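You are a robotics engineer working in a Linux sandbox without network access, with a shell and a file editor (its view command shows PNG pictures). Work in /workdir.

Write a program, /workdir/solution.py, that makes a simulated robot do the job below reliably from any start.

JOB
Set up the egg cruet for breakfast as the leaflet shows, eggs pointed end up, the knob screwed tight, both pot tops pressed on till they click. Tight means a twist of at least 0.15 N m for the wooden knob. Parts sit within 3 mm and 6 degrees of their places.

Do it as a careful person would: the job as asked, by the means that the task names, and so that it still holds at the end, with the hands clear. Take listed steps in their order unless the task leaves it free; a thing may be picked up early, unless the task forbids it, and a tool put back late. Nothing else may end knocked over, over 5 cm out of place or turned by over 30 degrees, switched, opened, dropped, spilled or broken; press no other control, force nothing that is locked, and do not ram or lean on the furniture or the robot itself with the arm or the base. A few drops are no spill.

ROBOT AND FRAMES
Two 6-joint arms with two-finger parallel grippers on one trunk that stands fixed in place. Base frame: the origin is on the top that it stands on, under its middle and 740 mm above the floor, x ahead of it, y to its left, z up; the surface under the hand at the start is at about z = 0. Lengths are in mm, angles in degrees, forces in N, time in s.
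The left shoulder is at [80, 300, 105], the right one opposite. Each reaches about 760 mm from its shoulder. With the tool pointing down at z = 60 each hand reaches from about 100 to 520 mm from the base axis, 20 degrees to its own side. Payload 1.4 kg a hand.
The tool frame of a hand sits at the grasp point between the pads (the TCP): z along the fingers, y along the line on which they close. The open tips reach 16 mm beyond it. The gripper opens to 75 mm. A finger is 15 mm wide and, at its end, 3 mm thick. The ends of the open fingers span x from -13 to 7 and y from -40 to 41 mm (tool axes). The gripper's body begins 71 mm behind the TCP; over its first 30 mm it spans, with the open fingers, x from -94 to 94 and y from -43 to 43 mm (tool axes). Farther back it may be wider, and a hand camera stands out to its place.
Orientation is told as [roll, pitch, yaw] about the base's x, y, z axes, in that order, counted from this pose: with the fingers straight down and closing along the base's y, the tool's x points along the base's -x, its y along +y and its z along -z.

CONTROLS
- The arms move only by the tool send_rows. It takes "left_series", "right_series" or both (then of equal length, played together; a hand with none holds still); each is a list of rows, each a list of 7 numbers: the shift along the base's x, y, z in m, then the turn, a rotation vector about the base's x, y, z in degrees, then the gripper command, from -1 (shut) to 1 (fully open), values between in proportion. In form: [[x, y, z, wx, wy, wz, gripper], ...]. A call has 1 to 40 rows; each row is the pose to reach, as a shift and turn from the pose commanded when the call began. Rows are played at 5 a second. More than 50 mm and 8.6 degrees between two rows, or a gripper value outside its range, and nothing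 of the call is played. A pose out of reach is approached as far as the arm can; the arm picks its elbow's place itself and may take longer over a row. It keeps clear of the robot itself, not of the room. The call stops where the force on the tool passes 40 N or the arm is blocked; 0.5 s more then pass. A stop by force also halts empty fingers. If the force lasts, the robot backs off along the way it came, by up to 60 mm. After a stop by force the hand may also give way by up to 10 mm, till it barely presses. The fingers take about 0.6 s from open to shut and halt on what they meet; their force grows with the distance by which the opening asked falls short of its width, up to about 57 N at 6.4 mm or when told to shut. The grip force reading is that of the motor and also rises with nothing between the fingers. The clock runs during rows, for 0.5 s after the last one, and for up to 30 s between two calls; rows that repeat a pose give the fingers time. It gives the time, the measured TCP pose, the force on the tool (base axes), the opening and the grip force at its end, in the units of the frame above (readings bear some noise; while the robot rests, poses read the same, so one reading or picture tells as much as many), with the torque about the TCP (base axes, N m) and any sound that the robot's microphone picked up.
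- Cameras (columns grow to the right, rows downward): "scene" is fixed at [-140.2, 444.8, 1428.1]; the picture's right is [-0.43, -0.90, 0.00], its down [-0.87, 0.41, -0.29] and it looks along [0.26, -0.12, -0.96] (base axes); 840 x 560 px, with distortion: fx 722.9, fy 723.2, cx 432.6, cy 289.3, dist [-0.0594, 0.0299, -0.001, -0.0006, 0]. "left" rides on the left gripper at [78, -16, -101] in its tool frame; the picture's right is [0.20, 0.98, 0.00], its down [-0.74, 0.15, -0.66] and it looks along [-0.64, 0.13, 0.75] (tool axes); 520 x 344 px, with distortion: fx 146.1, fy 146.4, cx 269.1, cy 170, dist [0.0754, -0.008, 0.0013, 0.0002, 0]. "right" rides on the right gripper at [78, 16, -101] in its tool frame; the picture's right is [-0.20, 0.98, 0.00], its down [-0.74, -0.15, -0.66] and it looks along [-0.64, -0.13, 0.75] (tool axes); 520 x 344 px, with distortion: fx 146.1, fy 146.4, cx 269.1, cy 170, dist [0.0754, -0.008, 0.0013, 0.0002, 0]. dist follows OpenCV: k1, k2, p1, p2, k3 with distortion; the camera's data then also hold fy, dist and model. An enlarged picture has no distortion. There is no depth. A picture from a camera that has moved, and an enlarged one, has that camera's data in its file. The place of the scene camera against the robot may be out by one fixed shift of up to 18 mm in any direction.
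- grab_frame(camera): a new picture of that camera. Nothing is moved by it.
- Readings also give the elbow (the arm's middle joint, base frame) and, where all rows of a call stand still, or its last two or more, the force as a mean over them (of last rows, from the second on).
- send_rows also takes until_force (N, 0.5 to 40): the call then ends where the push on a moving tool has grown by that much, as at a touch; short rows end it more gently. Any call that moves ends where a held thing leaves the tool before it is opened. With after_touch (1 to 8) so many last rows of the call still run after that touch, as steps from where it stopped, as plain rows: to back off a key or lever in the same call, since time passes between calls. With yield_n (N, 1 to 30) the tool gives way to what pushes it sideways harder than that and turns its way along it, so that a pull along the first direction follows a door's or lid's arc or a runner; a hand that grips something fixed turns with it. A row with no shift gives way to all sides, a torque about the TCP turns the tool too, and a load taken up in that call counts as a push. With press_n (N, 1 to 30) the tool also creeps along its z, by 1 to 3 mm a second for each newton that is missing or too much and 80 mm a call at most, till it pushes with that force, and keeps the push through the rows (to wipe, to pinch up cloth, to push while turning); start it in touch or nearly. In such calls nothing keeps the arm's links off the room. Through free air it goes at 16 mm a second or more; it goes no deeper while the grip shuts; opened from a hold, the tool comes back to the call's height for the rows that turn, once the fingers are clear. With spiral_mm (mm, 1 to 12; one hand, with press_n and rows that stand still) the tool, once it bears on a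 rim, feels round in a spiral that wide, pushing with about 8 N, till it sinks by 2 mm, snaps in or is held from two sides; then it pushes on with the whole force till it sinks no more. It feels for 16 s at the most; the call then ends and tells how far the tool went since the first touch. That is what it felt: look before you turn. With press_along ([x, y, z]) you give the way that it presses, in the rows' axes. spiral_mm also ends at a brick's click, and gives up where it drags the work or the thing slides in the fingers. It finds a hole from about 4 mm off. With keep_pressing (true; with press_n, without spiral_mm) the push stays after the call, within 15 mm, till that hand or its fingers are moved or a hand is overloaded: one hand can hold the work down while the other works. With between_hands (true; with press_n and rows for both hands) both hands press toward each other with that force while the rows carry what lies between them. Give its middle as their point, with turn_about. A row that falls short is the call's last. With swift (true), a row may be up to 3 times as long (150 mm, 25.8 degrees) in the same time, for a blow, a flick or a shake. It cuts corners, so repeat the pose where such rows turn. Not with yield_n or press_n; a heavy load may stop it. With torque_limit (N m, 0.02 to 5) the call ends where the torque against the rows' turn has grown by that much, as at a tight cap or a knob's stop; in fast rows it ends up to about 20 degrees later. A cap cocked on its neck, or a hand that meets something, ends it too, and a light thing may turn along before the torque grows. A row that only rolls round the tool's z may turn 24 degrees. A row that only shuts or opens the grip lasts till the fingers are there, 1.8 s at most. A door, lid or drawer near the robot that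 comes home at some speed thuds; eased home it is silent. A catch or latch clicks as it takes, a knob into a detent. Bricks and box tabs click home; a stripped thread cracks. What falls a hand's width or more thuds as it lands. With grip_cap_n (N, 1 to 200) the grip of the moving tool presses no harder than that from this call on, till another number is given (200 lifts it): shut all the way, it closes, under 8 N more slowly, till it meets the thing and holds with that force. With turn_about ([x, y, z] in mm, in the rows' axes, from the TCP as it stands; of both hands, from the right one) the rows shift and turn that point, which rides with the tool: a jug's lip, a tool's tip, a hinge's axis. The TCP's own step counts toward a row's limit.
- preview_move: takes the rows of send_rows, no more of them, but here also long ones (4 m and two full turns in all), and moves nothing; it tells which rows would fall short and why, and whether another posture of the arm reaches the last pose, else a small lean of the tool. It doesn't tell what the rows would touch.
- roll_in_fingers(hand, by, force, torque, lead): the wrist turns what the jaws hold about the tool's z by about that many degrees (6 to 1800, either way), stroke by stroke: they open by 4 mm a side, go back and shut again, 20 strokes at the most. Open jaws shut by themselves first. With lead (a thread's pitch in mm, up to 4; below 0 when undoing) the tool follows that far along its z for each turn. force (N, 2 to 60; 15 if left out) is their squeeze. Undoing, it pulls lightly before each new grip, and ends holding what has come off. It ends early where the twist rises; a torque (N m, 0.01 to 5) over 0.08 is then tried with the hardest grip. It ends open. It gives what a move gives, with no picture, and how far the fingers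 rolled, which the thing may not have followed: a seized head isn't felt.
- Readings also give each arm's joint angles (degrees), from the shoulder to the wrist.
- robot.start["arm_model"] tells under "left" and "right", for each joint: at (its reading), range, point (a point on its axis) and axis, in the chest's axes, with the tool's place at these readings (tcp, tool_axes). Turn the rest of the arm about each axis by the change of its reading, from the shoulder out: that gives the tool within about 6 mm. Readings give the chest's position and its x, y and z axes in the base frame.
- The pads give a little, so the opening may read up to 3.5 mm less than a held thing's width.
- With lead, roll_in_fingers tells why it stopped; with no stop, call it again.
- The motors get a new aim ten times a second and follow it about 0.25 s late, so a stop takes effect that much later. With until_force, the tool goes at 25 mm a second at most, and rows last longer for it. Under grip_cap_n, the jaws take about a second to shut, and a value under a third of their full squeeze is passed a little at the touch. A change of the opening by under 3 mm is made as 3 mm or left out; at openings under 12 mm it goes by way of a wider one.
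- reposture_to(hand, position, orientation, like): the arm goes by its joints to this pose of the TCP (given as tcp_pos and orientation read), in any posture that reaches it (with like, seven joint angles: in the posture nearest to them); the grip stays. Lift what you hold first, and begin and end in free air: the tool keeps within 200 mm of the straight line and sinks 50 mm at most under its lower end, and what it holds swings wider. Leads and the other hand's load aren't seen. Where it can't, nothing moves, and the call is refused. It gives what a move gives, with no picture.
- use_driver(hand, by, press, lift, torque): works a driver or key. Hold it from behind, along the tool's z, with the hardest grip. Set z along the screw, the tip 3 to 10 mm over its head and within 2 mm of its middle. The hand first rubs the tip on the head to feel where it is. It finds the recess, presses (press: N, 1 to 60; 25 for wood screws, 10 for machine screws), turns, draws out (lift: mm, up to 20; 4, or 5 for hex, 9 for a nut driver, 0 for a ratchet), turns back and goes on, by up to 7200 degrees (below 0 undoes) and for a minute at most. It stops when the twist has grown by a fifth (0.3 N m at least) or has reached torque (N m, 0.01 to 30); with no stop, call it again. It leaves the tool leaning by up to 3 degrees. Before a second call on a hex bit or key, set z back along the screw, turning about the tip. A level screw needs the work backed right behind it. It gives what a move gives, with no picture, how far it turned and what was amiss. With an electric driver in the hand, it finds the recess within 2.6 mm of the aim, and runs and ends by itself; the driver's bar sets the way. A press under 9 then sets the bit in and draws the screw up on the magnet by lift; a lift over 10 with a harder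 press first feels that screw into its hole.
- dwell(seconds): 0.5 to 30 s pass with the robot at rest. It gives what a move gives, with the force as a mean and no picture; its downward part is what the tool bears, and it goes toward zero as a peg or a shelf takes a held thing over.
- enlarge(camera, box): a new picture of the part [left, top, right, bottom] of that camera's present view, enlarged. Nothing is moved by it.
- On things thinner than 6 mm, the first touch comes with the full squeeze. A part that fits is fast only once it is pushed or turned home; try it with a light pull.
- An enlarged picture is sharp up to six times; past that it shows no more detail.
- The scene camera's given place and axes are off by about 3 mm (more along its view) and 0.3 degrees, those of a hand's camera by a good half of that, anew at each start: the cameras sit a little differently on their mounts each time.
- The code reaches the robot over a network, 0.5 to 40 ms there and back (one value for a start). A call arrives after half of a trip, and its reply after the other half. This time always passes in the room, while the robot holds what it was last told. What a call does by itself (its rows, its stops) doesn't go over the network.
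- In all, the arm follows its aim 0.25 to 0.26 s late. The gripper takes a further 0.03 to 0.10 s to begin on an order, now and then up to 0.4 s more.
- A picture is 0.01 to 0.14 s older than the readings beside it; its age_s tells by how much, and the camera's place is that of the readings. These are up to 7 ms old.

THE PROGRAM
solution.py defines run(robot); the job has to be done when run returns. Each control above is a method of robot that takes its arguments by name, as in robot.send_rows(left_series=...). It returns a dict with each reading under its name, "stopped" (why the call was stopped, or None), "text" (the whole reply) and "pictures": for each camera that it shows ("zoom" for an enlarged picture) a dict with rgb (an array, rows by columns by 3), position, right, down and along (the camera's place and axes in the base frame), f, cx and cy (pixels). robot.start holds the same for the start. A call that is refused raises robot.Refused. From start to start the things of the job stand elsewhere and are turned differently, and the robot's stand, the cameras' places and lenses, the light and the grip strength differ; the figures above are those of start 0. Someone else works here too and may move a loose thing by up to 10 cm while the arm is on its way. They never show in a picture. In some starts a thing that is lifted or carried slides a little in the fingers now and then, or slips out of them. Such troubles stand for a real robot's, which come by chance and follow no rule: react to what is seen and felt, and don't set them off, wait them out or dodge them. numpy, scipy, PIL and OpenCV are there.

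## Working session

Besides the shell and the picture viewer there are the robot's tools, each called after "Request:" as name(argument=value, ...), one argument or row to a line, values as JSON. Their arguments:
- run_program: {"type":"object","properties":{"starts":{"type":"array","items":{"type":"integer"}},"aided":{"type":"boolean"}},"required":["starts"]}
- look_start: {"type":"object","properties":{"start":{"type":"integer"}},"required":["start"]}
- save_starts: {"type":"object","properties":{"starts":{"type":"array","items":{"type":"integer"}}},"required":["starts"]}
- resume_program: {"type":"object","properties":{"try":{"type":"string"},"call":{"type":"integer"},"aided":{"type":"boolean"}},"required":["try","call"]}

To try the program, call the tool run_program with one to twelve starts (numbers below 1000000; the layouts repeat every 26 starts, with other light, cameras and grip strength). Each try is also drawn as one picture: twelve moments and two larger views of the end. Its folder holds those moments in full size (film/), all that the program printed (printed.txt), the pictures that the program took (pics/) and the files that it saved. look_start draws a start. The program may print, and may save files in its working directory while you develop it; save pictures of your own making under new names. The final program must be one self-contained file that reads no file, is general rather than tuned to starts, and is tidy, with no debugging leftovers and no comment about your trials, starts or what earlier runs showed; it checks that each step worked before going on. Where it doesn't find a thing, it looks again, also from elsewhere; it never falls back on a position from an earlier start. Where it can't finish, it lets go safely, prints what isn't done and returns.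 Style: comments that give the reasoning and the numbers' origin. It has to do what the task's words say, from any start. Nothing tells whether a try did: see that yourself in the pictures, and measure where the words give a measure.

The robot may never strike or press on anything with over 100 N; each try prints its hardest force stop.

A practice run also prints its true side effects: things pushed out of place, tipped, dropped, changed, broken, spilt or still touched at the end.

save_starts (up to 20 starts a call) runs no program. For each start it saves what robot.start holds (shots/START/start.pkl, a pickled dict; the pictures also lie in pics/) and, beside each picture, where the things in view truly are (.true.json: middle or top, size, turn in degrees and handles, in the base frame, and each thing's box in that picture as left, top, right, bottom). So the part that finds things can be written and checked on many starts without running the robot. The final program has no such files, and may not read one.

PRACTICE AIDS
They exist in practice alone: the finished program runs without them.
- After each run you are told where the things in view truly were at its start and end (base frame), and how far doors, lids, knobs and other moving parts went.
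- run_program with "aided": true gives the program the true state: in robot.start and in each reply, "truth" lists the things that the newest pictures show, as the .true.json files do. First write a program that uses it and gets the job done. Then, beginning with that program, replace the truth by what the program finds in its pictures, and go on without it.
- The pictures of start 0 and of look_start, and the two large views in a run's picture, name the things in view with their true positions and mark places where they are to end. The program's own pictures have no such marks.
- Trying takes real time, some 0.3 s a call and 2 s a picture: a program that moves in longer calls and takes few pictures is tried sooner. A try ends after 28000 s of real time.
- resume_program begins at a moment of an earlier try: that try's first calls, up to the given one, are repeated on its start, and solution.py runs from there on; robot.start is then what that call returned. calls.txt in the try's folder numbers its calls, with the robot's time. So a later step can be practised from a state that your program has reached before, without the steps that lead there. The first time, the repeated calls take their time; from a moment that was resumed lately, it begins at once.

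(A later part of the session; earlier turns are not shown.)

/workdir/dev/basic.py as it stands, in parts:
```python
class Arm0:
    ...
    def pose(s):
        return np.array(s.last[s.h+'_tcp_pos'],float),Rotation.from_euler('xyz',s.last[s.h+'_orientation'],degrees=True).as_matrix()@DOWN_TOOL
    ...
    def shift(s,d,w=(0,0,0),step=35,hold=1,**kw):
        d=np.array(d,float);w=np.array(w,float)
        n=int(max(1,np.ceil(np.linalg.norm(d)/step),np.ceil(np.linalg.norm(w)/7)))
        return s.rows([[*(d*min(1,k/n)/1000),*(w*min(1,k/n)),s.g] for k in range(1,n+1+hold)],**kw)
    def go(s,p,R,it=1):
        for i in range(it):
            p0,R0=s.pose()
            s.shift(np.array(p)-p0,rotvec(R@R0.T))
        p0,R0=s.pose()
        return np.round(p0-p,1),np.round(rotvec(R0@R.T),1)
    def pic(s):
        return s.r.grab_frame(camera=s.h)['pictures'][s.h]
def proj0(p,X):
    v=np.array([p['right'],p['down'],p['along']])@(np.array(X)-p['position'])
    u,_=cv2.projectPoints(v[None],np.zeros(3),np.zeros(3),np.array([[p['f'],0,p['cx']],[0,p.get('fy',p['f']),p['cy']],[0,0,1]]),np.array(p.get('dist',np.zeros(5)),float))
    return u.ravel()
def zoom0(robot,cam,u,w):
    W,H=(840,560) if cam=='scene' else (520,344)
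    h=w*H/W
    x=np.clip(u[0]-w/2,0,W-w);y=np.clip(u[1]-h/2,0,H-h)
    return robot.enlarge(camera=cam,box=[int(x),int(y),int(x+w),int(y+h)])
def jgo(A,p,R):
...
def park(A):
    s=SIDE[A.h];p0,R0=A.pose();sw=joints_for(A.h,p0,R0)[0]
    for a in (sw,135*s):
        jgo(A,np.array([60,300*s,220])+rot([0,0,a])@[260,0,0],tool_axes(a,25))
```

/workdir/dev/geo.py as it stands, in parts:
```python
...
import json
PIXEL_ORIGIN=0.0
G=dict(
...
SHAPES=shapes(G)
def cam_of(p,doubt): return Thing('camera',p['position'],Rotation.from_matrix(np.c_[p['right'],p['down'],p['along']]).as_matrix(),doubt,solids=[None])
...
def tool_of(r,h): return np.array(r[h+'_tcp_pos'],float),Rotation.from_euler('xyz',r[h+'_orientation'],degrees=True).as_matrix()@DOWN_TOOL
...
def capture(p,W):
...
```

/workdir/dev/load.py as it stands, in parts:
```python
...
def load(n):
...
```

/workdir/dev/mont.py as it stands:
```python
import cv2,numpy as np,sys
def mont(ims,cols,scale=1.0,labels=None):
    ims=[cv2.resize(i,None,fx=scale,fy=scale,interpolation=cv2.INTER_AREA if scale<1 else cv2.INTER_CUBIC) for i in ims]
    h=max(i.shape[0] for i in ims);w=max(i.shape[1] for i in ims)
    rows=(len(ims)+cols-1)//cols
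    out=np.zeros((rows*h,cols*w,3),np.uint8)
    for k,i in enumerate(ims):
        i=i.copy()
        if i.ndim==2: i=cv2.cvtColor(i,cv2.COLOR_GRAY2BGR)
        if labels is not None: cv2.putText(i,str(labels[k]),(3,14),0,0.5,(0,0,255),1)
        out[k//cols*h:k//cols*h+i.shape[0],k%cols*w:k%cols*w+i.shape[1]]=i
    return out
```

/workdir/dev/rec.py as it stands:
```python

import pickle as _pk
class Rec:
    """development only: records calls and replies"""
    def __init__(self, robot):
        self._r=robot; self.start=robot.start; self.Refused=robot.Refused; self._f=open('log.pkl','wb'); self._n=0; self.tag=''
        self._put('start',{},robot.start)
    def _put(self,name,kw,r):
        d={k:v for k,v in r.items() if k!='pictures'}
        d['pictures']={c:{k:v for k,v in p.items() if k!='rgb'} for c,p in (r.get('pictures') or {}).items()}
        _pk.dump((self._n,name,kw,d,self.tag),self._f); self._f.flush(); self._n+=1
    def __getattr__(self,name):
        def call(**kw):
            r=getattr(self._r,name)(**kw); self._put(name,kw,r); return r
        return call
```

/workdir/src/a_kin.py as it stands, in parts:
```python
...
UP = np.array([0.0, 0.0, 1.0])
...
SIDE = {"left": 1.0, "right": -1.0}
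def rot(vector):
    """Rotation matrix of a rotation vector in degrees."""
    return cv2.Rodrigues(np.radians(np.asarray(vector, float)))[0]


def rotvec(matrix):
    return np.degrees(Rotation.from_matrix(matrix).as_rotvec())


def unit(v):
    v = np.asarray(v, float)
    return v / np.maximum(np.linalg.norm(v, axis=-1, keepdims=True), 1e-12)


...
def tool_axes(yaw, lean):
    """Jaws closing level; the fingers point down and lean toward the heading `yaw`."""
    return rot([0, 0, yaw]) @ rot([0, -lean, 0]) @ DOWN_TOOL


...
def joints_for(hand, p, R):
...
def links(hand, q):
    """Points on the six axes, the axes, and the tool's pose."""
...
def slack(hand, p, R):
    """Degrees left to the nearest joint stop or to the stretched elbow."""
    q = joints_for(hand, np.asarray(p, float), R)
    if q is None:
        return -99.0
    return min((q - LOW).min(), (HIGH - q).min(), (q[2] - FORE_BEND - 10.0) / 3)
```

```bash
cd /workdir; python3 - <<'E'
import sys;sys.path.insert(0,'dev')
exec(open('dev/geo.py').read())
L,P=load(7)
for n,name,kw,r,tag in L:
    if name=='send_rows' and 14<n<40: print(n,r['right_tcp_pos'],r['right_orientation'],r['right_joint angles'],r['stopped'],'|',r['text'].split('t: ')[0][:400], '|',r['text'].split('chest axes')[1][58:400])
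E
sed -n 60,100p runs/005_start16/printed.txt | cut -c1-60
```

```text
15 [225.9, -260.5, 71.7] [0.0, -24.9, 0.0] [16.2, -37.6, 0.0, 142.6, 50.9, 96.7, 14.7] None |  | 
20 [227.3, -260.3, 72.4] [0.5, -25.7, -0.3] [15.9, -38.2, 0.0, 142.9, 50.4, 96.5, 14.7] None |  | 
26 [224.9, -258.1, 69.7] [0.8, -26.4, -0.7] [17.1, -39.4, 0.0, 144.0, 49.9, 97.1, 16.0] None |  | 
30 [198.7, -241.7, 116.2] [-0.8, -34.5, 1.1] [36.5, -49.0, 0.0, 137.9, 62.2, 109.9, 30.5] None |  | 
31 [309.7, -328.6, 94.8] [-0.5, -37.8, -0.3] [-8.4, -30.0, 0.0, 138.8, 33.7, 85.5, -6.4] None |  | 
36 [322.6, -201.9, 85.6] [0.3, -20.4, 15.2] [20.6, -6.7, 0.0, 119.8, 46.5, 91.6, 5.1] None |  | 
1 1 [300.0, 63.5, 130.0] [0.2, -25.2, -44.2] [44.8, 0.5, 0.0
1 1 [300.2, 64.4, 129.9] [0.2, -25.3, -44.2] [44.6, 0.3, 0.0
1 1 [300.3, 65.6, 129.4] [0.2, -25.2, -44.2] [44.4, 0.2, 0.0
1 -1 [300.2, 65.5, 129.4] [0.2, -25.2, -44.2] [44.4, 0.2, 0.
1 -1 [299.9, 65.1, 129.4] [0.2, -25.2, -44.3] [44.5, 0.2, 0.
1 -1 [300.1, 65.1, 129.7] [0.2, -25.2, -44.3] [44.5, 0.2, 0.
1 -1 [300.3, 63.9, 129.7] [0.2, -25.2, -44.4] [44.6, 0.4, 0.
1 -1 [300.7, 63.3, 130.4] [0.2, -25.3, -44.4] [44.7, 0.5, 0.
1 -1 [299.9, 61.9, 130.2] [0.2, -25.3, -44.4] [44.9, 0.6, 0.
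1 -1 [300.2, 61.4, 130.0] [0.1, -25.3, -44.4] [44.9, 0.8, 0.
1 -1 [299.6, 59.8, 129.3] [0.1, -25.2, -44.4] [45.2, 1.0, 0.
1 -1 [299.9, 59.0, 130.3] [0.1, -25.3, -44.4] [45.3, 1.0, 0.
1 -1 [299.9, 58.2, 130.1] [0.1, -25.3, -44.4] [45.4, 1.2, 0.
1 2 [300.4, 58.9, 130.3] [0.0, -25.3, -44.3] [45.2, 1.2, 0.0
1 2 [300.7, 59.4, 130.3] [0.1, -25.3, -44.2] [45.1, 1.2, 0.0
2 1 [300.0, 59.5, 130.4] [0.1, -25.2, -44.3] [45.1, 1.1, 0.0
2 1 [300.0, 60.4, 130.6] [0.1, -25.0, -44.2] [45.1, 1.1, 0.0
2 1 [300.4, 60.6, 131.9] [0.1, -25.0, -44.2] [45.0, 1.1, 0.0
2 1 [300.0, 60.7, 132.3] [0.1, -25.0, -44.2] [45.0, 1.1, 0.0
2 1 [299.4, 61.4, 133.5] [0.1, -24.9, -44.2] [45.0, 1.0, 0.0
2 1 [299.8, 60.9, 134.6] [0.1, -25.0, -44.3] [45.1, 1.0, 0.0
2 -1 [299.6, 60.6, 134.8] [0.1, -25.1, -44.3] [45.1, 1.0, 0.
2 -1 [300.2, 60.9, 134.8] [0.1, -25.1, -44.3] [45.0, 1.0, 0.
2 -1 [300.4, 60.6, 133.9] [0.1, -25.2, -44.3] [45.0, 1.0, 0.
2 -1 [300.6, 60.7, 133.8] [0.1, -25.2, -44.3] [45.0, 1.0, 0.
2 -1 [300.1, 60.9, 132.1] [0.1, -25.1, -44.3] [45.0, 1.0, 0.
2 -1 [300.1, 60.3, 131.0] [0.2, -25.2, -44.4] [45.1, 1.0, 0.
2 -1 [300.6, 61.2, 129.9] [0.1, -25.1, -44.2] [44.9, 1.0, 0.
2 -1 [301.0, 60.3, 130.1] [0.1, -25.3, -44.3] [44.9, 1.0, 0.
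2 -1 [300.2, 60.0, 128.6] [0.1, -25.3, -44.4] [45.1, 1.0, 0.
2 -1 [300.7, 61.2, 127.2] [0.1, -25.2, -44.2] [44.9, 0.9, 0.
2 2 [300.3, 60.9, 127.1] [0.1, -25.2, -44.3] [45.0, 1.0, 0.0
2 2 [299.7, 61.2, 127.5] [0.1, -25.0, -44.3] [45.0, 1.0, 0.0
```

```bash
cd /workdir; sed -i 's/^PIXEL_ORIGIN=0.0/PIXEL_ORIGIN=0.5/' dev/geo.py; cat > dev/e4.py <<'E'

def run(robot):
    robot=Rec(robot)
    L=Arm0(robot,'left');R=Arm0(robot,'right')
    park(L);park(R)
    robot.grab_frame(camera='scene')
    rng=np.random.default_rng(1)
    for A in (L,R):
        s=SIDE[A.h];J=np.array([60,300*s,0.]);robot.tag='poses'
        jgo(A,J+[260,0,220],tool_axes(0,25))
        n=0
        while n<26:
            sw=s*rng.uniform(-60,25);p=J+rot([0,0,sw])@[rng.uniform(200,480),0,rng.uniform(150,200)]
            Rt=tool_axes(sw+rng.uniform(-90,90),rng.uniform(0,60))
            cam=p+Rt@[78,0,-101]
            if slack(A.h,p,Rt)<3 or p[0]>450 or cam[2]<160 or np.hypot(*(cam-J)[:2])<120 or min(cam[0],p[0])<170: continue
            n+=1;jgo(A,p,Rt);A.shift([0,0,0],hold=0);A.pic()
        robot.tag='back'
        p=J+rot([0,0,-25*s])@[300,0,160];Rt=tool_axes(-25*s,15);jgo(A,p,Rt);q=joints_for(A.h,p,Rt)
        for j in range(6):
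            for d in (1,-1):
                rows=[]
                for a in (3,3,2,1,0,0):
                    _,_,pk,Rk=links(A.h,q+np.eye(6)[j]*a*d);rows.append([*((pk-p)/1000),*rotvec(Rk@Rt.T),1])
                A.rows(rows);A.pic()
        if A is L:
            for nr in (1,6):
                robot.tag='still%d'%nr
                for k in range(15): A.rows([[0,0,0,0,0,0,1]]*nr)
            robot.tag='bob'
            for k in range(25): A.rows([[0,0,z/1000,0,0,0,1] for z in (10,10,7,4,2,0,0)])
            robot.tag='bob0'
            for k in range(25): A.rows([[0,0,z/1000,0,0,0,1] for z in (10,0)])
            robot.tag='down'
            for k in range(4):
                A.shift([0,0,20])
                for i in range(5): A.shift([0,0,-4],hold=0)
        robot.tag='pre'
        p0,R0=A.pose()
        for r,z,l in [(165,55,35),(140,20,0),(100,20,-20),(80,20,-35),(200,20,40),(120,20,10)]:
            t=robot.preview_move(**{A.h+'_series':[[*((J+[r,0,z]-p0)/1000),*rotvec(tool_axes(0,l)@R0.T),1]]})
            if A is L: print({k:v for k,v in t.items() if k!='truth'})
        park(A)
E
cat src/a_kin.py dev/rec.py dev/basic.py dev/e4.py > solution.py
```

```text
(no output)
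```

Request:
run_program(
  starts=[16,42,68],
  aided=true,
)

```text
start 16: the program ran to its end; ended at 558 s after 341 calls; force stops 0; side effects: none; picture: runs/008_start16/film.png
truly, at the start (base frame, mm): cruet base middle [332.0, 21.0, 63.0], turned -87.0 degrees; column middle [433.0, 232.0, 45.0], turned -87.0 degrees; teal egg cup middle [234.0, 405.0, 27.0], turned 40.0 degrees; boiled egg middle [329.0, 396.0, 32.0], turned -87.0 degrees; teal egg cup middle [238.0, 321.0, 27.0], turned 4.0 degrees; boiled egg middle [334.0, 311.0, 32.0], turned -87.0 degrees; teal egg cup middle [244.0, 221.0, 27.0], turned -87.0 degrees; boiled egg middle [424.0, 401.0, 32.0], turned -87.0 degrees; teal egg cup middle [338.0, 226.0, 27.0], turned -87.0 degrees; boiled egg middle [428.0, 317.0, 32.0], turned -87.0 degrees; salt pot middle [350.0, -298.0, 31.0], turned -90.0 degrees; pepper pot middle [350.0, -364.0, 31.0], turned -90.0 degrees; spoon gallery middle [335.0, -205.0, 13.0], turned -78.0 degrees; egg spoon middle [440.0, -198.0, 61.0], turned -90.0 degrees; egg spoon middle [440.0, -248.0, 61.0], turned -90.0 degrees; egg spoon middle [440.0, -298.0, 61.0], turned -90.0 degrees
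truly, at the end (base frame, mm): cruet base middle [332.0, 21.0, 63.0], turned -87.0 degrees; column middle [433.0, 232.0, 45.0], turned -87.0 degrees; teal egg cup middle [234.0, 405.0, 27.0], turned 40.0 degrees; boiled egg middle [329.0, 396.0, 32.0], turned -87.0 degrees; teal egg cup middle [238.0, 321.0, 27.0], turned 4.0 degrees; boiled egg middle [334.0, 311.0, 32.0], turned -87.0 degrees; teal egg cup middle [244.0, 221.0, 27.0], turned -87.0 degrees; boiled egg middle [424.0, 401.0, 32.0], turned -87.0 degrees; teal egg cup middle [338.0, 226.0, 27.0], turned -87.0 degrees; boiled egg middle [428.0, 317.0, 32.0], turned -87.0 degrees; salt pot middle [350.0, -298.0, 31.0], turned -90.0 degrees; pepper pot middle [350.0, -364.0, 31.0], turned -90.0 degrees; spoon gallery middle [335.0, -205.0, 13.0], turned -78.0 degrees; egg spoon middle [440.0, -198.0, 61.0], turned -90.0 degrees; egg spoon middle [440.0, -248.0, 61.0], turned -90.0 degrees; egg spoon middle [440.0, -298.0, 61.0], turned -90.0 degrees
d': None, 'text': "left hand would fall short: row 1 (row 1: the arm would meet the robot's body; short by 34.0 mm and 4.0 degrees; no clear posture reaches the last pose from here; it does with the tool turned by [0.0, 15.0, 0.0] degrees about the base axes)", 'left hand would fall short': "row 1 (row 1: the arm would meet the robot's body; short by 34.0 mm and 4.0 degrees; no clear posture reaches the last pose from here; it does with the tool turned by [0.0, 15.0, 0.0] degrees about the base axes)", 'pictures': {}}
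{'stopped': None, 'text': "left hand would fall short: row 1 (row 1: the arm would meet the robot's body; short by 33.0 mm and 6.0 degrees; no clear posture reaches the last pose from here; it does with the tool turned by [0.0, 15.0, 0.0] degrees about the base axes)", 'left hand would fall short': "row 1 (row 1: the arm would meet the robot's body; short by 33.0 mm and 6.0 degrees; no clear posture reaches the last pose from here; it does with the tool turned by [0.0, 15.0, 0.0] degrees about the base axes)", 'pictures': {}}
{'stopped': None, 'text': "left hand would fall short: row 1 (row 1: the arm would meet the robot's body; short by 24.0 mm and 5.0 degrees; no clear posture reaches the last pose from here; it does with the tool turned by [-9.0, 11.0, 6.0] degrees about the base axes)", 'left hand would fall short': "row 1 (row 1: the arm would meet the robot's body; short by 24.0 mm and 5.0 degrees; no clear posture reaches the last pose from here; it does with the tool turned by [-9.0, 11.0, 6.0] degrees about the base axes)", 'pictures': {}}
{'stopped': None, 'text': "left hand would fall short: row 1 (row 1: the arm would meet the robot's body; short by 34.0 mm and 6.0 degrees; another posture of the arm reaches the last pose)", 'left hand would fall short': "row 1 (row 1: the arm would meet the robot's body; short by 34.0 mm and 6.0 degrees; another posture of the arm reaches the last pose)", 'pictures': {}}
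{'stopped': None, 'text': "left hand would fall short: row 1 (row 1: the arm would meet the robot's body; short by 67.0 mm and 7.0 degrees; no clear posture reaches the last pose from here; it does with the tool turned by [21.0, 21.0, 4.0] degrees about the base axes)", 'left hand would fall short': "row 1 (row 1: the arm would meet the robot's body; short by 67.0 mm and 7.0 degrees; no clear posture reaches the last pose from here; it does with the tool turned by [21.0, 21.0, 4.0] degrees about the base axes)", 'pictures': {}}

start 42: the program ran to its end; ended at 549 s after 340 calls; force stops 0; side effects: none; picture: runs/008_start42/film.png
truly, at the start (base frame, mm): cruet base middle [332.0, 21.0, 63.0], turned -87.0 degrees; column middle [433.0, 232.0, 45.0], turned -87.0 degrees; teal egg cup middle [234.0, 405.0, 27.0], turned 40.0 degrees; boiled egg middle [329.0, 396.0, 32.0], turned -87.0 degrees; teal egg cup middle [238.0, 321.0, 27.0], turned 4.0 degrees; boiled egg middle [334.0, 311.0, 32.0], turned -87.0 degrees; teal egg cup middle [244.0, 221.0, 27.0], turned -87.0 degrees; boiled egg middle [424.0, 401.0, 32.0], turned -87.0 degrees; teal egg cup middle [338.0, 226.0, 27.0], turned -87.0 degrees; boiled egg middle [428.0, 317.0, 32.0], turned -87.0 degrees; salt pot middle [350.0, -298.0, 31.0], turned -90.0 degrees; pepper pot middle [350.0, -364.0, 31.0], turned -90.0 degrees; spoon gallery middle [335.0, -205.0, 13.0], turned -78.0 degrees; egg spoon middle [440.0, -198.0, 61.0], turned -90.0 degrees; egg spoon middle [440.0, -248.0, 61.0], turned -90.0 degrees; egg spoon middle [440.0, -298.0, 61.0], turned -90.0 degrees
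truly, at the end (base frame, mm): cruet base middle [332.0, 21.0, 63.0], turned -87.0 degrees; column middle [433.0, 232.0, 45.0], turned -87.0 degrees; teal egg cup middle [234.0, 405.0, 27.0], turned 40.0 degrees; boiled egg middle [329.0, 396.0, 32.0], turned -87.0 degrees; teal egg cup middle [238.0, 321.0, 27.0], turned 4.0 degrees; boiled egg middle [334.0, 311.0, 32.0], turned -87.0 degrees; teal egg cup middle [244.0, 221.0, 27.0], turned -87.0 degrees; boiled egg middle [424.0, 401.0, 32.0], turned -87.0 degrees; teal egg cup middle [338.0, 226.0, 27.0], turned -87.0 degrees; boiled egg middle [428.0, 317.0, 32.0], turned -87.0 degrees; salt pot middle [350.0, -298.0, 31.0], turned -90.0 degrees; pepper pot middle [350.0, -364.0, 31.0], turned -90.0 degrees; spoon gallery middle [335.0, -205.0, 13.0], turned -78.0 degrees; egg spoon middle [440.0, -198.0, 61.0], turned -90.0 degrees; egg spoon middle [440.0, -248.0, 61.0], turned -90.0 degrees; egg spoon middle [440.0, -298.0, 61.0], turned -90.0 degrees
d': None, 'text': "left hand would fall short: row 1 (row 1: the arm would meet the robot's body; short by 34.0 mm and 4.0 degrees; no clear posture reaches the last pose from here; it does with the tool turned by [0.0, 15.0, 0.0] degrees about the base axes)", 'left hand would fall short': "row 1 (row 1: the arm would meet the robot's body; short by 34.0 mm and 4.0 degrees; no clear posture reaches the last pose from here; it does with the tool turned by [0.0, 15.0, 0.0] degrees about the base axes)", 'pictures': {}}
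{'stopped': None, 'text': "left hand would fall short: row 1 (row 1: the arm would meet the robot's body; short by 33.0 mm and 6.0 degrees; no clear posture reaches the last pose from here; it does with the tool turned by [0.0, 15.0, 0.0] degrees about the base axes)", 'left hand would fall short': "row 1 (row 1: the arm would meet the robot's body; short by 33.0 mm and 6.0 degrees; no clear posture reaches the last pose from here; it does with the tool turned by [0.0, 15.0, 0.0] degrees about the base axes)", 'pictures': {}}
{'stopped': None, 'text': "left hand would fall short: row 1 (row 1: the arm would meet the robot's body; short by 25.0 mm and 5.0 degrees; no clear posture reaches the last pose from here; it does with the tool turned by [-9.0, 11.0, 6.0] degrees about the base axes)", 'left hand would fall short': "row 1 (row 1: the arm would meet the robot's body; short by 25.0 mm and 5.0 degrees; no clear posture reaches the last pose from here; it does with the tool turned by [-9.0, 11.0, 6.0] degrees about the base axes)", 'pictures': {}}
{'stopped': None, 'text': "left hand would fall short: row 1 (row 1: the arm would meet the robot's body; short by 35.0 mm and 6.0 degrees; another posture of the arm reaches the last pose)", 'left hand would fall short': "row 1 (row 1: the arm would meet the robot's body; short by 35.0 mm and 6.0 degrees; another posture of the arm reaches the last pose)", 'pictures': {}}
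{'stopped': None, 'text': "left hand would fall short: row 1 (row 1: the arm would meet the robot's body; short by 67.0 mm and 7.0 degrees; no clear posture reaches the last pose from here; it does with the tool turned by [21.0, 21.0, 4.0] degrees about the base axes)", 'left hand would fall short': "row 1 (row 1: the arm would meet the robot's body; short by 67.0 mm and 7.0 degrees; no clear posture reaches the last pose from here; it does with the tool turned by [21.0, 21.0, 4.0] degrees about the base axes)", 'pictures': {}}

start 68: the program ran to its end; ended at 548 s after 340 calls; force stops 0; side effects: none; picture: runs/008_start68/film.png
truly, at the start (base frame, mm): cruet base middle [332.0, 21.0, 63.0], turned -87.0 degrees; column middle [433.0, 232.0, 45.0], turned -87.0 degrees; teal egg cup middle [234.0, 405.0, 27.0], turned 40.0 degrees; boiled egg middle [329.0, 396.0, 32.0], turned -87.0 degrees; teal egg cup middle [238.0, 321.0, 27.0], turned 4.0 degrees; boiled egg middle [334.0, 311.0, 32.0], turned -87.0 degrees; teal egg cup middle [244.0, 221.0, 27.0], turned -87.0 degrees; boiled egg middle [424.0, 401.0, 32.0], turned -87.0 degrees; teal egg cup middle [338.0, 226.0, 27.0], turned -87.0 degrees; boiled egg middle [428.0, 317.0, 32.0], turned -87.0 degrees; salt pot middle [350.0, -298.0, 31.0], turned -90.0 degrees; pepper pot middle [350.0, -364.0, 31.0], turned -90.0 degrees; spoon gallery middle [335.0, -205.0, 13.0], turned -78.0 degrees; egg spoon middle [440.0, -198.0, 61.0], turned -90.0 degrees; egg spoon middle [440.0, -248.0, 61.0], turned -90.0 degrees; egg spoon middle [440.0, -298.0, 61.0], turned -90.0 degrees
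truly, at the end (base frame, mm): cruet base middle [332.0, 21.0, 63.0], turned -87.0 degrees; column middle [433.0, 232.0, 45.0], turned -87.0 degrees; teal egg cup middle [234.0, 405.0, 27.0], turned 40.0 degrees; boiled egg middle [329.0, 396.0, 32.0], turned -87.0 degrees; teal egg cup middle [238.0, 321.0, 27.0], turned 4.0 degrees; boiled egg middle [334.0, 311.0, 32.0], turned -87.0 degrees; teal egg cup middle [244.0, 221.0, 27.0], turned -87.0 degrees; boiled egg middle [424.0, 401.0, 32.0], turned -87.0 degrees; teal egg cup middle [338.0, 226.0, 27.0], turned -87.0 degrees; boiled egg middle [428.0, 317.0, 32.0], turned -87.0 degrees; salt pot middle [350.0, -298.0, 31.0], turned -90.0 degrees; pepper pot middle [350.0, -364.0, 31.0], turned -90.0 degrees; spoon gallery middle [335.0, -205.0, 13.0], turned -78.0 degrees; egg spoon middle [440.0, -198.0, 61.0], turned -90.0 degrees; egg spoon middle [440.0, -248.0, 61.0], turned -90.0 degrees; egg spoon middle [440.0, -298.0, 61.0], turned -90.0 degrees
d': None, 'text': "left hand would fall short: row 1 (row 1: the arm would meet the robot's body; short by 34.0 mm and 4.0 degrees; no clear posture reaches the last pose from here; it does with the tool turned by [0.0, 15.0, 0.0] degrees about the base axes)", 'left hand would fall short': "row 1 (row 1: the arm would meet the robot's body; short by 34.0 mm and 4.0 degrees; no clear posture reaches the last pose from here; it does with the tool turned by [0.0, 15.0, 0.0] degrees about the base axes)", 'pictures': {}}
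{'stopped': None, 'text': "left hand would fall short: row 1 (row 1: the arm would meet the robot's body; short by 33.0 mm and 6.0 degrees; no clear posture reaches the last pose from here; it does with the tool turned by [0.0, 15.0, 0.0] degrees about the base axes)", 'left hand would fall short': "row 1 (row 1: the arm would meet the robot's body; short by 33.0 mm and 6.0 degrees; no clear posture reaches the last pose from here; it does with the tool turned by [0.0, 15.0, 0.0] degrees about the base axes)", 'pictures': {}}
{'stopped': None, 'text': "left hand would fall short: row 1 (row 1: the arm would meet the robot's body; short by 24.0 mm and 5.0 degrees; no clear posture reaches the last pose from here; it does with the tool turned by [-9.0, 11.0, 6.0] degrees about the base axes)", 'left hand would fall short': "row 1 (row 1: the arm would meet the robot's body; short by 24.0 mm and 5.0 degrees; no clear posture reaches the last pose from here; it does with the tool turned by [-9.0, 11.0, 6.0] degrees about the base axes)", 'pictures': {}}
{'stopped': None, 'text': "left hand would fall short: row 1 (row 1: the arm would meet the robot's body; short by 34.0 mm and 6.0 degrees; another posture of the arm reaches the last pose)", 'left hand would fall short': "row 1 (row 1: the arm would meet the robot's body; short by 34.0 mm and 6.0 degrees; another posture of the arm reaches the last pose)", 'pictures': {}}
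{'stopped': None, 'text': "left hand would fall short: row 1 (row 1: the arm would meet the robot's body; short by 67.0 mm and 7.0 degrees; no clear posture reaches the last pose from here; it does with the tool turned by [21.0, 21.0, 4.0] degrees about the base axes)", 'left hand would fall short': "row 1 (row 1: the arm would meet the robot's body; short by 67.0 mm and 7.0 degrees; no clear posture reaches the last pose from here; it does with the tool turned by [21.0, 21.0, 4.0] degrees about the base axes)", 'pictures': {}}
```

```bash
cd /workdir; cat > dev/t6.py <<'E'
import sys;sys.path.insert(0,'dev')
exec(open('dev/geo.py').read())
WW,CC,cams=pickle.load(open('dev/ba.pkl','rb'));W=WW['7']
for t in W: t.solids=SHAPES[t.kind]
for run in sys.argv[1:]:
    L,P=load(run);out=[]
    for k,p in P.items():
        if isinstance(k,str) or p['cam']=='scene': continue
        c=capture(p,W);c0=cam_of(p,[0]*6);tp,tR=tool_of(p['read'],p['cam'])
        out.append(dict(k=k,h=p['cam'],tag=p['tag'],s=c.score,cp=c.p,cR=c.R,cov=c.covariance,p0=c0.p,R0=c0.R,tp=tp,tR=tR,q=p['read'][p['cam']+'_joint angles']))
    pickle.dump(out,open(f'dev/cal_{run}.pkl','wb'));print(run,np.round([o['s'] for o in out],2))
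E
(OMP_NUM_THREADS=1 timeout 560 python3 dev/t6.py 8_16 > /tmp/a.txt 2>&1 & OMP_NUM_THREADS=1 timeout 560 python3 dev/t6.py 8_42 > /tmp/b.txt 2>&1 & wait); cat /tmp/a.txt /tmp/b.txt
python3 - <<'E'
import sys;sys.path.insert(0,'dev')
from load import *
for run in ('8_16','8_42'):
  L,P=load(run)
  for tag in ('still1','still6','bob','bob0','down'):
    X=np.array([r['left_tcp_pos'] for n,name,kw,r,t in L if t==tag]);X-=X[0]
    print(run,tag,'step sd',np.diff(X,axis=0).std(0),'sd',X.std(0))
    if run=='8_16': print(np.array2string(X.T,precision=1))
E
```

```text
8_16 [0.6  0.51 0.56 0.56 0.48 0.53 0.52 0.51 0.48 0.69 0.53 0.58 0.76 0.51 0.59 0.67 0.53 0.48 0.55 0.49 0.63 0.62 0.54 0.6  0.55 0.49 0.53 0.54 0.54 0.54 0.54 0.55 0.55 0.54 0.55 0.55 0.55 0.55 0.46
 0.47 0.51 0.61 0.53 0.58 0.65 0.51 0.6  0.58 0.53 0.55 0.53 0.53 0.52 0.58 0.53 0.5  0.63 0.57 0.59 0.63 0.63 0.44 0.53 0.54 0.54 0.54 0.54 0.53 0.54 0.55 0.54 0.54 0.54 0.54 0.54 0.55]
8_42 [0.64 0.54 0.6  0.59 0.5  0.55 0.56 0.55 0.53 0.7  0.54 0.59 0.76 0.56 0.58 0.71 0.57 0.54 0.56 0.5  0.66 0.64 0.57 0.62 0.59 0.53 0.56 0.56 0.57 0.57 0.58 0.57 0.58 0.57 0.57 0.55 0.57 0.57 0.47
 0.48 0.53 0.58 0.53 0.57 0.64 0.5  0.62 0.63 0.54 0.54 0.55 0.54 0.53 0.59 0.52 0.51 0.66 0.58 0.6  0.66 0.66 0.46 0.53 0.54 0.56 0.56 0.55 0.56 0.55 0.55 0.56 0.55 0.55 0.55 0.56 0.56]
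8_16 still1 step sd [0.   0.   0.03] sd [0.   0.   0.04]
[[0.  0.  0.  0.  0.  0.  0.  0.  0.  0.  0.  0.  0.  0.  0. ]
 [0.  0.  0.  0.  0.  0.  0.  0.  0.  0.  0.  0.  0.  0.  0. ]
 [0.  0.  0.  0.  0.  0.  0.  0.  0.  0.  0.  0.1 0.1 0.1 0.1]]
8_16 still6 step sd [0.   0.03 0.  ] sd [0.   0.04 0.  ]
[[ 0.   0.   0.   0.   0.   0.   0.   0.   0.   0.   0.   0.   0.   0.   0. ]
 [ 0.   0.   0.   0.  -0.1 -0.1 -0.1 -0.1 -0.1 -0.1 -0.1 -0.1 -0.1 -0.1 -0.1]
 [ 0.   0.   0.   0.   0.   0.   0.   0.   0.   0.   0.   0.   0.   0.   0. ]]
8_16 bob step sd [0.39 0.34 0.53] sd [0.37 0.28 0.45]
[[ 0.  -0.1  0.6  0.5  0.3  0.6  0.7  1.   0.7  0.7  0.1  0.6  0.3 -0.1 -0.3  0.1  0.5  0.3  0.5  0.  -0.2 -0.3  0.3 -0.4  0.2]
 [ 0.   0.2  0.8  0.8  0.8  0.4  0.1  0.6  0.6  0.7  0.7  0.2  0.1  0.4  0.9  0.2  0.5  0.6  0.3  0.2  0.5  0.2  0.8  0.8  0.9]
 [ 0.   0.   0.7  0.1 -0.2  0.8  0.7  1.   0.   0.2  0.3  0.2 -0.9 -0.5 -0.6  0.1  0.9  0.4  0.7  0.4  0.   0.4  0.2  0.   0.5]]
8_16 bob0 step sd [0.39 0.53 0.88] sd [0.52 0.43 0.79]
[[ 0.  -0.1  0.1  0.3 -0.5 -0.5 -1.1 -1.  -0.9 -0.5 -0.5 -0.6 -0.5 -0.9 -1.  -1.3 -0.8 -0.8 -1.5 -0.6 -0.4 -1.1 -1.3 -1.7 -1.7]
 [ 0.  -0.1  0.2  0.  -0.8 -0.2  0.2 -0.2 -0.4  0.3  0.3  0.5  0.   1.1  0.9  0.1  0.8  0.   0.3 -0.1  0.6  0.2 -0.5 -0.1 -0.2]
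 [ 0.   0.2 -0.3  0.4  0.9 -0.7 -2.   0.2  0.3  0.8  1.2  0.  -0.2 -1.2 -1.3 -1.4 -1.4  0.1 -1.  -0.3 -1.  -0.7  0.1  0.3 -0.4]]
8_16 down step sd [0.67 0.49 8.21] sd [0.49 0.42 7.35]
[[  0.    1.3   0.8   0.6   0.8   0.6   0.5   1.6   1.4   0.8   1.9   1.    0.8   1.8   1.7   0.7   1.7   1.6   0.9   1.8   1.4   1.5   1.1   1.3]
 [  0.   -0.2  -0.3  -0.4  -0.4  -0.4  -0.8  -1.3  -0.3  -0.7  -0.9  -0.7   0.   -0.6   0.   -0.6  -0.2  -0.2   0.   -1.3  -1.3  -1.1  -1.   -0.4]
 [  0.   -1.9  -6.5 -11.1 -16.3 -20.1  -0.8  -1.5  -7.6 -11.3 -15.4 -20.2   0.1  -1.4  -7.3 -12.5 -15.8 -20.5  -0.2  -1.3  -6.6 -11.9 -16.7 -21. ]]
8_42 still1 step sd [0.03 0.03 0.04] sd [0.05 0.02 0.09]
8_42 still6 step sd [0.04 0.04 0.08] sd [0.07 0.02 0.21]
8_42 bob step sd [0.27 0.24 0.6 ] sd [0.26 0.21 0.46]
8_42 bob0 step sd [0.55 0.6  1.01] sd [0.51 0.55 0.7 ]
8_42 down step sd [0.51 0.56 8.15] sd [0.44 0.37 7.34]
```

```bash
cd /workdir; OMP_NUM_THREADS=1 timeout 400 python3 dev/t6.py 8_68 >/dev/null; cat > dev/t7.py <<'E'
import sys;sys.path.insert(0,'dev')
exec(open('dev/geo.py').read())
def jac(h,q,x):
    P,A,p,R=links(h,q);return np.r_[np.radians(np.cross(A,x-P)).T,A.T],P,A,p,R
for run in ('8_16','8_42','8_68'):
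  D=pickle.load(open(f'dev/cal_{run}.pkl','rb'))
  for h in ('left','right'):
    B=[o for o in D if o['h']==h and o['tag']=='back'];E=[]
    for o in B:
        q=joints_for(h,o['tp'],o['tR']);J=jac(h,q,o['p0'])[0]
        E.append(np.linalg.solve(J,np.r_[o['cp']-o['p0'],rotvec(o['cR']@o['R0'].T)]))
    E=np.array(E);print(run,h,'mean',E.mean(0),'reversal',np.diag(E[0::2]-E[1::2]),'sd',E.std(0))
E
python3 dev/t7.py
```

```text
8_16 left mean [ 0.56 -1.47  2.18 -2.48 -2.03  0.8 ] reversal [0.32 0.03 0.05 0.08 0.09 0.15] sd [0.11 0.03 0.04 0.04 0.04 0.05]
8_16 right mean [ 2.24 -1.41  0.46 -1.74 -2.66  2.61] reversal [ 0.3  -0.04  0.07 -0.04  0.   -0.02] sd [0.09 0.04 0.05 0.03 0.03 0.03]
8_42 left mean [ 0.23 -2.09  1.97 -1.76 -1.81  1.24] reversal [0.24 0.05 0.07 0.   0.12 0.06] sd [0.08 0.03 0.03 0.02 0.04 0.03]
8_42 right mean [ 2.07 -1.86  1.15 -2.13 -2.49  2.76] reversal [ 0.28 -0.08  0.   -0.04  0.07  0.1 ] sd [0.08 0.04 0.06 0.04 0.03 0.03]
8_68 left mean [ 0.29 -1.95  1.87 -1.83 -1.74  0.98] reversal [ 0.26  0.04  0.04 -0.02  0.03  0.22] sd [0.09 0.04 0.05 0.04 0.02 0.05]
8_68 right mean [ 2.55 -2.08  1.41 -2.13 -2.81  2.25] reversal [ 0.22  0.1  -0.05  0.04  0.11 -0.03] sd [0.07 0.05 0.06 0.04 0.04 0.03]
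```

```bash
cd /workdir; cat > dev/t8.py <<'E'
import sys;sys.path.insert(0,'dev')
exec(open('dev/geo.py').read())
def feats(h,q,x,prevq):
    P,A,p,R=links(h,q);J=np.r_[np.radians(np.cross(A,x-P)).T,A.T]
    ms=[((P[1]+P[2])/2,1.2,2),((P[2]+P[3])/2,1.0,3),((P[3]+P[4])/2,.45,4),(P[4]+20*R[:,2],.4,5),(P[4]+85*R[:,2]+5*R[:,0],.7,6)]
    tau=np.zeros(6)
    for c,m,n in ms: tau[:n]+=(np.cross(c-P[:n],[0,0,-9.81*m/1000])*A[:n]).sum(1)
    F={'shift':(np.eye(6)[:,:3],[8,8,3]),'off':(J,[2.2]*6),'comp':((J*tau)[:,1:5],[.1,.15,.5,.5]),
       'back':((J*np.tanh(tau/[1,.5,.3,.1,.05,.005]))[:,1:],[.15]*5),'j1':(J[:,:1]*np.sign(q[0]-prevq[0]),[.2]),
       'mount':(np.r_[R,np.zeros((3,3))],[1.5]*3),'mrot':(np.r_[np.zeros((3,3)),R],[.2]*3),
       'tilt':(np.r_[np.radians(np.cross(np.eye(3)[:2],x-P[0])).T,np.eye(3)[:,:2]],[.3,.3]),
       'gain':(J*(q-[0,0,100,40,0,0])/57,[.5]*6),'dir':(J[:,1:]*np.sign(q-prevq)[1:],[.2]*5),
       'sin':(np.c_[J*np.sin(np.radians(q)),J*np.cos(np.radians(q))],[.5]*12)}
    return F
def test(keys,show=False):
  res=[]
  for run in ('8_16','8_42','8_68'):
    D=pickle.load(open(f'dev/cal_{run}.pkl','rb'))
    for h in ('left','right'):
      B=[o for o in D if o['h']==h and o['tag']=='poses'];X=[];Y=[];pq=np.zeros(6)
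      for o in B:
        q=joints_for(h,o['tp'],o['tR']);F=feats(h,q,o['p0'],pq);pq=q
        sg=np.concatenate([F[k][1] for k in keys]);X.append(np.hstack([F[k][0] for k in keys])*sg);Y.append(np.r_[o['cp']-o['p0'],rotvec(o['cR']@o['R0'].T)]);o['qq']=q
      X=np.array(X);Y0=np.array(Y);w=1/np.array([.5]*3+[.1]*3);Y=Y0
      for it in range(3):
        Xw=(X*w[:,None]).reshape(-1,X.shape[2]);H=Xw.T@Xw+np.eye(X.shape[2]);x=np.linalg.solve(H,Xw.T@(Y*w).ravel())
        off=(x*sg)[3:9];Y=Y0.copy()
        for i,o in enumerate(B):
            _,_,p,R=links(h,o['qq']+off);_,_,p1,R1=links(h,o['qq'])
            Y[i]-=np.r_[p+R@R1.T@(o['p0']-p1)-o['p0'],rotvec(R@R1.T)]-X[i][:,3:9]@x[3:9]
      r=Y-X@x
      for i in range(len(B)):
        Xi=X[i]*w[:,None];res.append(np.linalg.solve(np.eye(6)-Xi@np.linalg.solve(H,Xi.T),r[i]*w)/w)
      if show: print(run,h,x*sg)
  print(keys,'LOO rms',np.sqrt(np.mean(np.square(res),0)),'max',np.abs(res).max(0))
b=['shift','off','mount','mrot']
test(b)
for k in ('comp','back','j1','tilt','gain','sin','dir'): test(b+[k])
b+=['comp','back','j1'];test(b,True)
for k in ('tilt','gain','sin','dir'): test(b+[k])
E
python3 dev/t8.py
```

```text
['shift', 'off', 'mount', 'mrot'] LOO rms [1.09 0.89 1.39 0.29 0.22 0.21] max [4.17 5.38 5.93 0.96 0.81 0.79]
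['shift', 'off', 'mount', 'mrot', 'comp'] LOO rms [1.11 0.91 1.33 0.3  0.22 0.22] max [4.25 5.67 5.67 0.92 0.89 0.78]
['shift', 'off', 'mount', 'mrot', 'back'] LOO rms [1.08 0.89 1.36 0.28 0.22 0.21] max [3.93 5.38 5.72 0.88 0.8  0.83]
['shift', 'off', 'mount', 'mrot', 'j1'] LOO rms [1.03 0.87 1.4  0.29 0.22 0.17] max [3.98 5.49 5.67 0.96 0.8  0.9 ]
['shift', 'off', 'mount', 'mrot', 'tilt'] LOO rms [1.08 0.91 1.12 0.21 0.19 0.22] max [4.61 5.52 5.47 1.12 0.63 0.79]
['shift', 'off', 'mount', 'mrot', 'gain'] LOO rms [1.05 0.88 1.41 0.28 0.21 0.21] max [3.87 5.16 5.69 0.88 0.9  0.93]
['shift', 'off', 'mount', 'mrot', 'sin'] LOO rms [1.06 0.87 1.31 0.3  0.22 0.21] max [3.85 5.21 5.72 0.94 0.86 0.82]
['shift', 'off', 'mount', 'mrot', 'dir'] LOO rms [1.13 0.91 1.4  0.3  0.21 0.22] max [4.42 5.35 5.85 1.07 0.78 0.87]
8_16 left [-7.17 -0.04 -5.72  1.    0.03 -2.48 -0.77 -2.25  0.46 -0.89  1.71  2.34  0.29 -0.07 -0.07  0.03  0.22 -0.07 -0.33 -0.   -0.01  0.25  0.28  0.23 -0.13]
8_16 right [-11.77   5.73   2.17   0.36  -0.15   0.21  -2.67  -2.02   4.37  -1.86  -0.74  -1.17   0.08  -0.06  -0.02   0.02  -0.02   0.05  -0.09  -0.     0.    -0.02   0.11   0.04  -0.11]
8_42 left [-8.04  0.99 -2.29  0.82 -0.18 -2.01 -1.52 -2.11  0.84  0.41  0.42 -1.4   0.13 -0.09 -0.02  0.04  0.29 -0.07 -0.52 -0.   -0.01  0.21  0.3  -0.02 -0.14]
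8_42 right [-11.69   5.88   1.25   0.35  -0.1   -0.2   -2.6   -2.01   4.38  -0.27  -1.33  -1.02  -0.08  -0.11   0.01   0.01   0.03  -0.07  -0.11  -0.    -0.     0.04   0.1   -0.1   -0.11]
8_68 left [-7.98  0.82 -2.03  0.86 -0.19 -2.28 -1.62 -2.17  0.61 -0.13  0.65 -0.63  0.04 -0.14 -0.02  0.04  0.35 -0.12 -0.56 -0.   -0.01  0.27  0.4  -0.04 -0.14]
8_68 right [-11.84   5.89   1.6    0.35  -0.08   0.25  -2.71  -2.05   4.28   0.81   0.57  -1.18   0.09  -0.04  -0.05   0.01  -0.04   0.02  -0.15  -0.     0.     0.03   0.1   -0.07  -0.1 ]
['shift', 'off', 'mount', 'mrot', 'comp', 'back', 'j1'] LOO rms [1.03 0.89 1.32 0.29 0.22 0.17] max [4.03 5.73 5.78 0.95 0.86 0.97]
['shift', 'off', 'mount', 'mrot', 'comp', 'back', 'j1', 'tilt'] LOO rms [0.98 0.9  1.1  0.19 0.2  0.16] max [4.12 5.72 5.99 1.15 0.66 0.97]
['shift', 'off', 'mount', 'mrot', 'comp', 'back', 'j1', 'gain'] LOO rms [1.   0.89 1.36 0.28 0.21 0.17] max [3.84 5.38 5.82 0.93 0.92 0.96]
['shift', 'off', 'mount', 'mrot', 'comp', 'back', 'j1', 'sin'] LOO rms [1.   0.87 1.29 0.29 0.23 0.16] max [3.88 5.58 5.83 0.93 0.87 0.83]
['shift', 'off', 'mount', 'mrot', 'comp', 'back', 'j1', 'dir'] LOO rms [1.08 0.91 1.32 0.3  0.22 0.17] max [4.09 5.69 5.78 1.   0.84 0.92]
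```

```bash
cd /workdir; python3 - <<'E'
s=open('dev/t8.py').read().split("b=['shift'")[0]
s=s.replace("    return F\n","""    F['len']=(np.array([np.r_[unit(P[i+1]-P[i]),0,0,0] for i in range(4)]).T,[1.5]*4)
    F['side']=(np.r_[A[1],0,0,0][:,None],[2])
    tw=lambda a,o:np.r_[np.radians(np.cross(a,x-o)),a]
    F['twist']=(np.array([tw(a,P[i]) for i in (1,2,3) for a in (unit(P[i+1]-P[i]),np.cross(A[1],unit(P[i+1]-P[i])))]+[tw(np.cross(A[1],UP),P[1])]).T,[.4]*7)
    return F
""").replace("'max',np.abs(res).max(0))","'med',1.48*np.median(np.abs(res),0));return np.array(res)")
exec(s)
b=['shift','off','mount','mrot','tilt','j1']
r=test(b,True)
for k in ('comp','back','len','side','twist','gain','sin','dir'): test(b+[k])
r=test(b+['comp','back','len','side','twist'])
D=pickle.load(open(f'dev/cal_8_42.pkl','rb'));D=[o for o in D if o['tag']=='poses']
for o,x in zip(D,r[52:104]):
    if np.abs(x[:3]).max()>1.5: print(o['k'],o['h'],x,np.sqrt(np.diag(o['cov'])),o['s'])
E
```

```text
8_16 left [-6.28  1.27 -4.93  0.95  0.27 -0.81 -0.92 -2.57  0.57 -0.82  1.91  1.78  0.24  0.14 -0.09  0.28 -0.46 -0.15]
8_16 right [-11.69   6.12   0.44   0.3    0.25  -0.27  -2.37  -2.03   4.43  -1.78  -0.69  -1.26   0.05   0.08  -0.02   0.15  -0.29  -0.11]
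8_42 left [-6.68  2.3  -1.97  0.76  0.33 -0.   -1.6  -2.45  0.96  0.45  0.63 -1.94  0.06  0.1  -0.04  0.24 -0.74 -0.17]
8_42 right [-11.56   6.3    0.14   0.31   0.22  -0.29  -2.38  -2.05   4.43  -0.14  -1.28  -0.96  -0.12   0.01   0.01   0.17  -0.27  -0.11]
8_68 left [-6.34  2.34 -1.49  0.78  0.36  0.2  -1.78 -2.54  0.76 -0.03  0.92 -1.38 -0.03  0.14 -0.04  0.26 -0.87 -0.17]
8_68 right [-11.61   6.31   0.09   0.3    0.28  -0.31  -2.39  -2.05   4.33   0.91   0.61  -1.13   0.06   0.09  -0.05   0.18  -0.34  -0.1 ]
['shift', 'off', 'mount', 'mrot', 'tilt', 'j1'] LOO rms [0.99 0.88 1.1  0.2  0.19 0.17] med [0.86 0.64 0.75 0.13 0.19 0.15]
['shift', 'off', 'mount', 'mrot', 'tilt', 'j1', 'comp'] LOO rms [0.99 0.91 1.09 0.19 0.19 0.16] med [0.88 0.65 0.72 0.13 0.17 0.14]
['shift', 'off', 'mount', 'mrot', 'tilt', 'j1', 'back'] LOO rms [0.97 0.87 1.09 0.2  0.19 0.16] med [0.84 0.62 0.69 0.16 0.18 0.16]
['shift', 'off', 'mount', 'mrot', 'tilt', 'j1', 'len'] LOO rms [0.97 0.9  1.14 0.2  0.19 0.17] med [0.81 0.66 0.73 0.13 0.17 0.16]
['shift', 'off', 'mount', 'mrot', 'tilt', 'j1', 'side'] LOO rms [1.   0.89 1.1  0.21 0.19 0.17] med [0.91 0.7  0.75 0.13 0.17 0.16]
['shift', 'off', 'mount', 'mrot', 'tilt', 'j1', 'twist'] LOO rms [1.01 0.91 1.1  0.21 0.19 0.16] med [0.87 0.66 0.73 0.15 0.21 0.14]
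['shift', 'off', 'mount', 'mrot', 'tilt', 'j1', 'gain'] LOO rms [0.98 0.88 1.1  0.19 0.19 0.16] med [0.8  0.67 0.71 0.13 0.17 0.13]
['shift', 'off', 'mount', 'mrot', 'tilt', 'j1', 'sin'] LOO rms [0.98 0.88 1.09 0.2  0.2  0.16] med [0.81 0.7  0.68 0.12 0.17 0.12]
['shift', 'off', 'mount', 'mrot', 'tilt', 'j1', 'dir'] LOO rms [1.01 0.89 1.1  0.21 0.19 0.16] med [0.84 0.69 0.68 0.14 0.19 0.14]
['shift', 'off', 'mount', 'mrot', 'tilt', 'j1', 'comp', 'back', 'len', 'side', 'twist'] LOO rms [0.99 0.95 1.14 0.21 0.19 0.16] med [0.84 0.63 0.78 0.13 0.18 0.15]
24 left [ 0.76  1.61 -0.16 -0.11  0.21 -0.07] [0.21 0.31 0.25 0.06 0.05 0.03] 0.5887718260518968
32 left [ 1.23  1.94 -0.53 -0.09 -0.07 -0.32] [0.3  0.36 0.46 0.06 0.07 0.04] 0.5497848552120997
41 left [ 0.19 -0.08 -2.09 -0.22  0.16 -0.04] [0.2  0.21 0.37 0.07 0.05 0.05] 0.5543621761239268
45 left [-1.5  -0.39 -0.02  0.12 -0.1   0.13] [0.26 0.2  0.29 0.03 0.06 0.03] 0.5314935860806006
61 left [-2.49 -0.16 -0.14  0.01 -0.41 -0.29] [0.69 0.93 0.68 0.21 0.15 0.11] 0.7647099907882008
65 left [-2.5   1.07  2.64  0.29 -0.42  0.29] [0.29 0.53 0.46 0.09 0.07 0.05] 0.5614279710270902
72 left [-0.77 -1.86 -0.35  0.6  -0.11 -0.07] [0.55 0.85 0.27 0.2  0.11 0.06] 0.7136056197025609
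80 left [-1.16  0.58 -1.89 -0.3  -0.04  0.11] [0.46 0.9  0.75 0.09 0.08 0.07] 0.5379353073166131
98 left [-0.21 -1.57 -0.8   0.34  0.15 -0.05] [0.22 0.18 0.22 0.02 0.07 0.02] 0.5746559438785714
262 right [ 1.16  0.53 -3.63  0.34 -0.13  0.01] [0.64 0.43 1.05 0.11 0.11 0.07] 0.4745219087776451
289 right [-1.77  0.55 -0.96  0.   -0.3  -0.09] [0.32 0.39 0.37 0.06 0.09 0.05] 0.6209862973095086
296 right [ 0.39  0.2   1.71 -0.05  0.23 -0.13] [0.39 0.32 0.41 0.04 0.08 0.05] 0.542064108579526
341 right [ 1.39 -0.46  2.33 -0.02  0.37 -0.13] [0.39 0.27 0.6  0.07 0.09 0.04] 0.45852844352178695
```

```bash
cd /workdir; cat > dev/e5.py <<'E'

def run(robot):
    robot=Rec(robot)
    L=Arm0(robot,'left');R=Arm0(robot,'right')
    park(R)
    A=L;J=np.array([60,300,0.]);jgo(A,J+[300,0,160],tool_axes(0,20));p0,R0=A.pose();out=[]
    rng=np.random.default_rng(2)
    combos=[(z,l,0) for z in (20,60,120,200) for l in (-40,-20,0,20,40,60)]+[(rng.uniform(10,150),rng.uniform(-45,60),rng.uniform(-115,115)) for k in range(200)]
    for z,l,y in combos:
        Rt=tool_axes(y,l);ps=[J+[r,0,z] for r in range(270,74,-5) if slack('left',J+[r,0,z],Rt)>1]
        if not ps: continue
        t=robot.preview_move(left_series=[[*((p-p0)/1000),*rotvec(Rt@R0.T),1] for p in ps]);out.append(('own',z,l,y,ps,t['text']))
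    for z,l,y in [(z,l,y) for z in (20,60,120,200) for l in (0,30) for y in (-90,-150)]:
        Rt=tool_axes(y,l);ps=[np.array([x,0,z]) for x in range(180,-10,-5) if slack('left',[x,0,z],Rt)>1]
        if not ps: continue
        t=robot.preview_move(left_series=[[*((p-p0)/1000),*rotvec(Rt@R0.T),1] for p in ps]);out.append(('mast',z,l,y,ps,t['text']))
    _pk.dump(out,open('pre.pkl','wb'))
    # the mast, the right arm's foot and its gripper, seen by the left camera
    jgo(L,[230,60,150],tool_axes(-110,35));pic=L.pic();zoom0(robot,'left',proj0(pic,[0,0,60]),150);zoom0(robot,'left',proj0(pic,[60,-300,40]),110)
    jgo(L,[120,40,150],tool_axes(-90,35));pic=L.pic();zoom0(robot,'left',proj0(pic,[60,-300,40]),110)
    jgo(R,[300,-300,200],tool_axes(0,25))
    jgo(L,[250,70,200],tool_axes(-90,40));robot.tag='grip'
    for y,l,g in [(0,20,0),(45,20,0),(90,25,0),(90,25,-1),(60,60,0),(-30,30,0)]:
        R.g=g;R.go([270,-50,150],tool_axes(y,l));R.shift([0,0,0],hold=3);pic=L.pic();R.pic()
        zoom0(robot,'left',proj0(pic,[260,-50,190]),170)
        zoom0(robot,'right',[260,165],130)
E
cat src/a_kin.py dev/rec.py dev/basic.py dev/e5.py > solution.py
```

```text
(no output)
```

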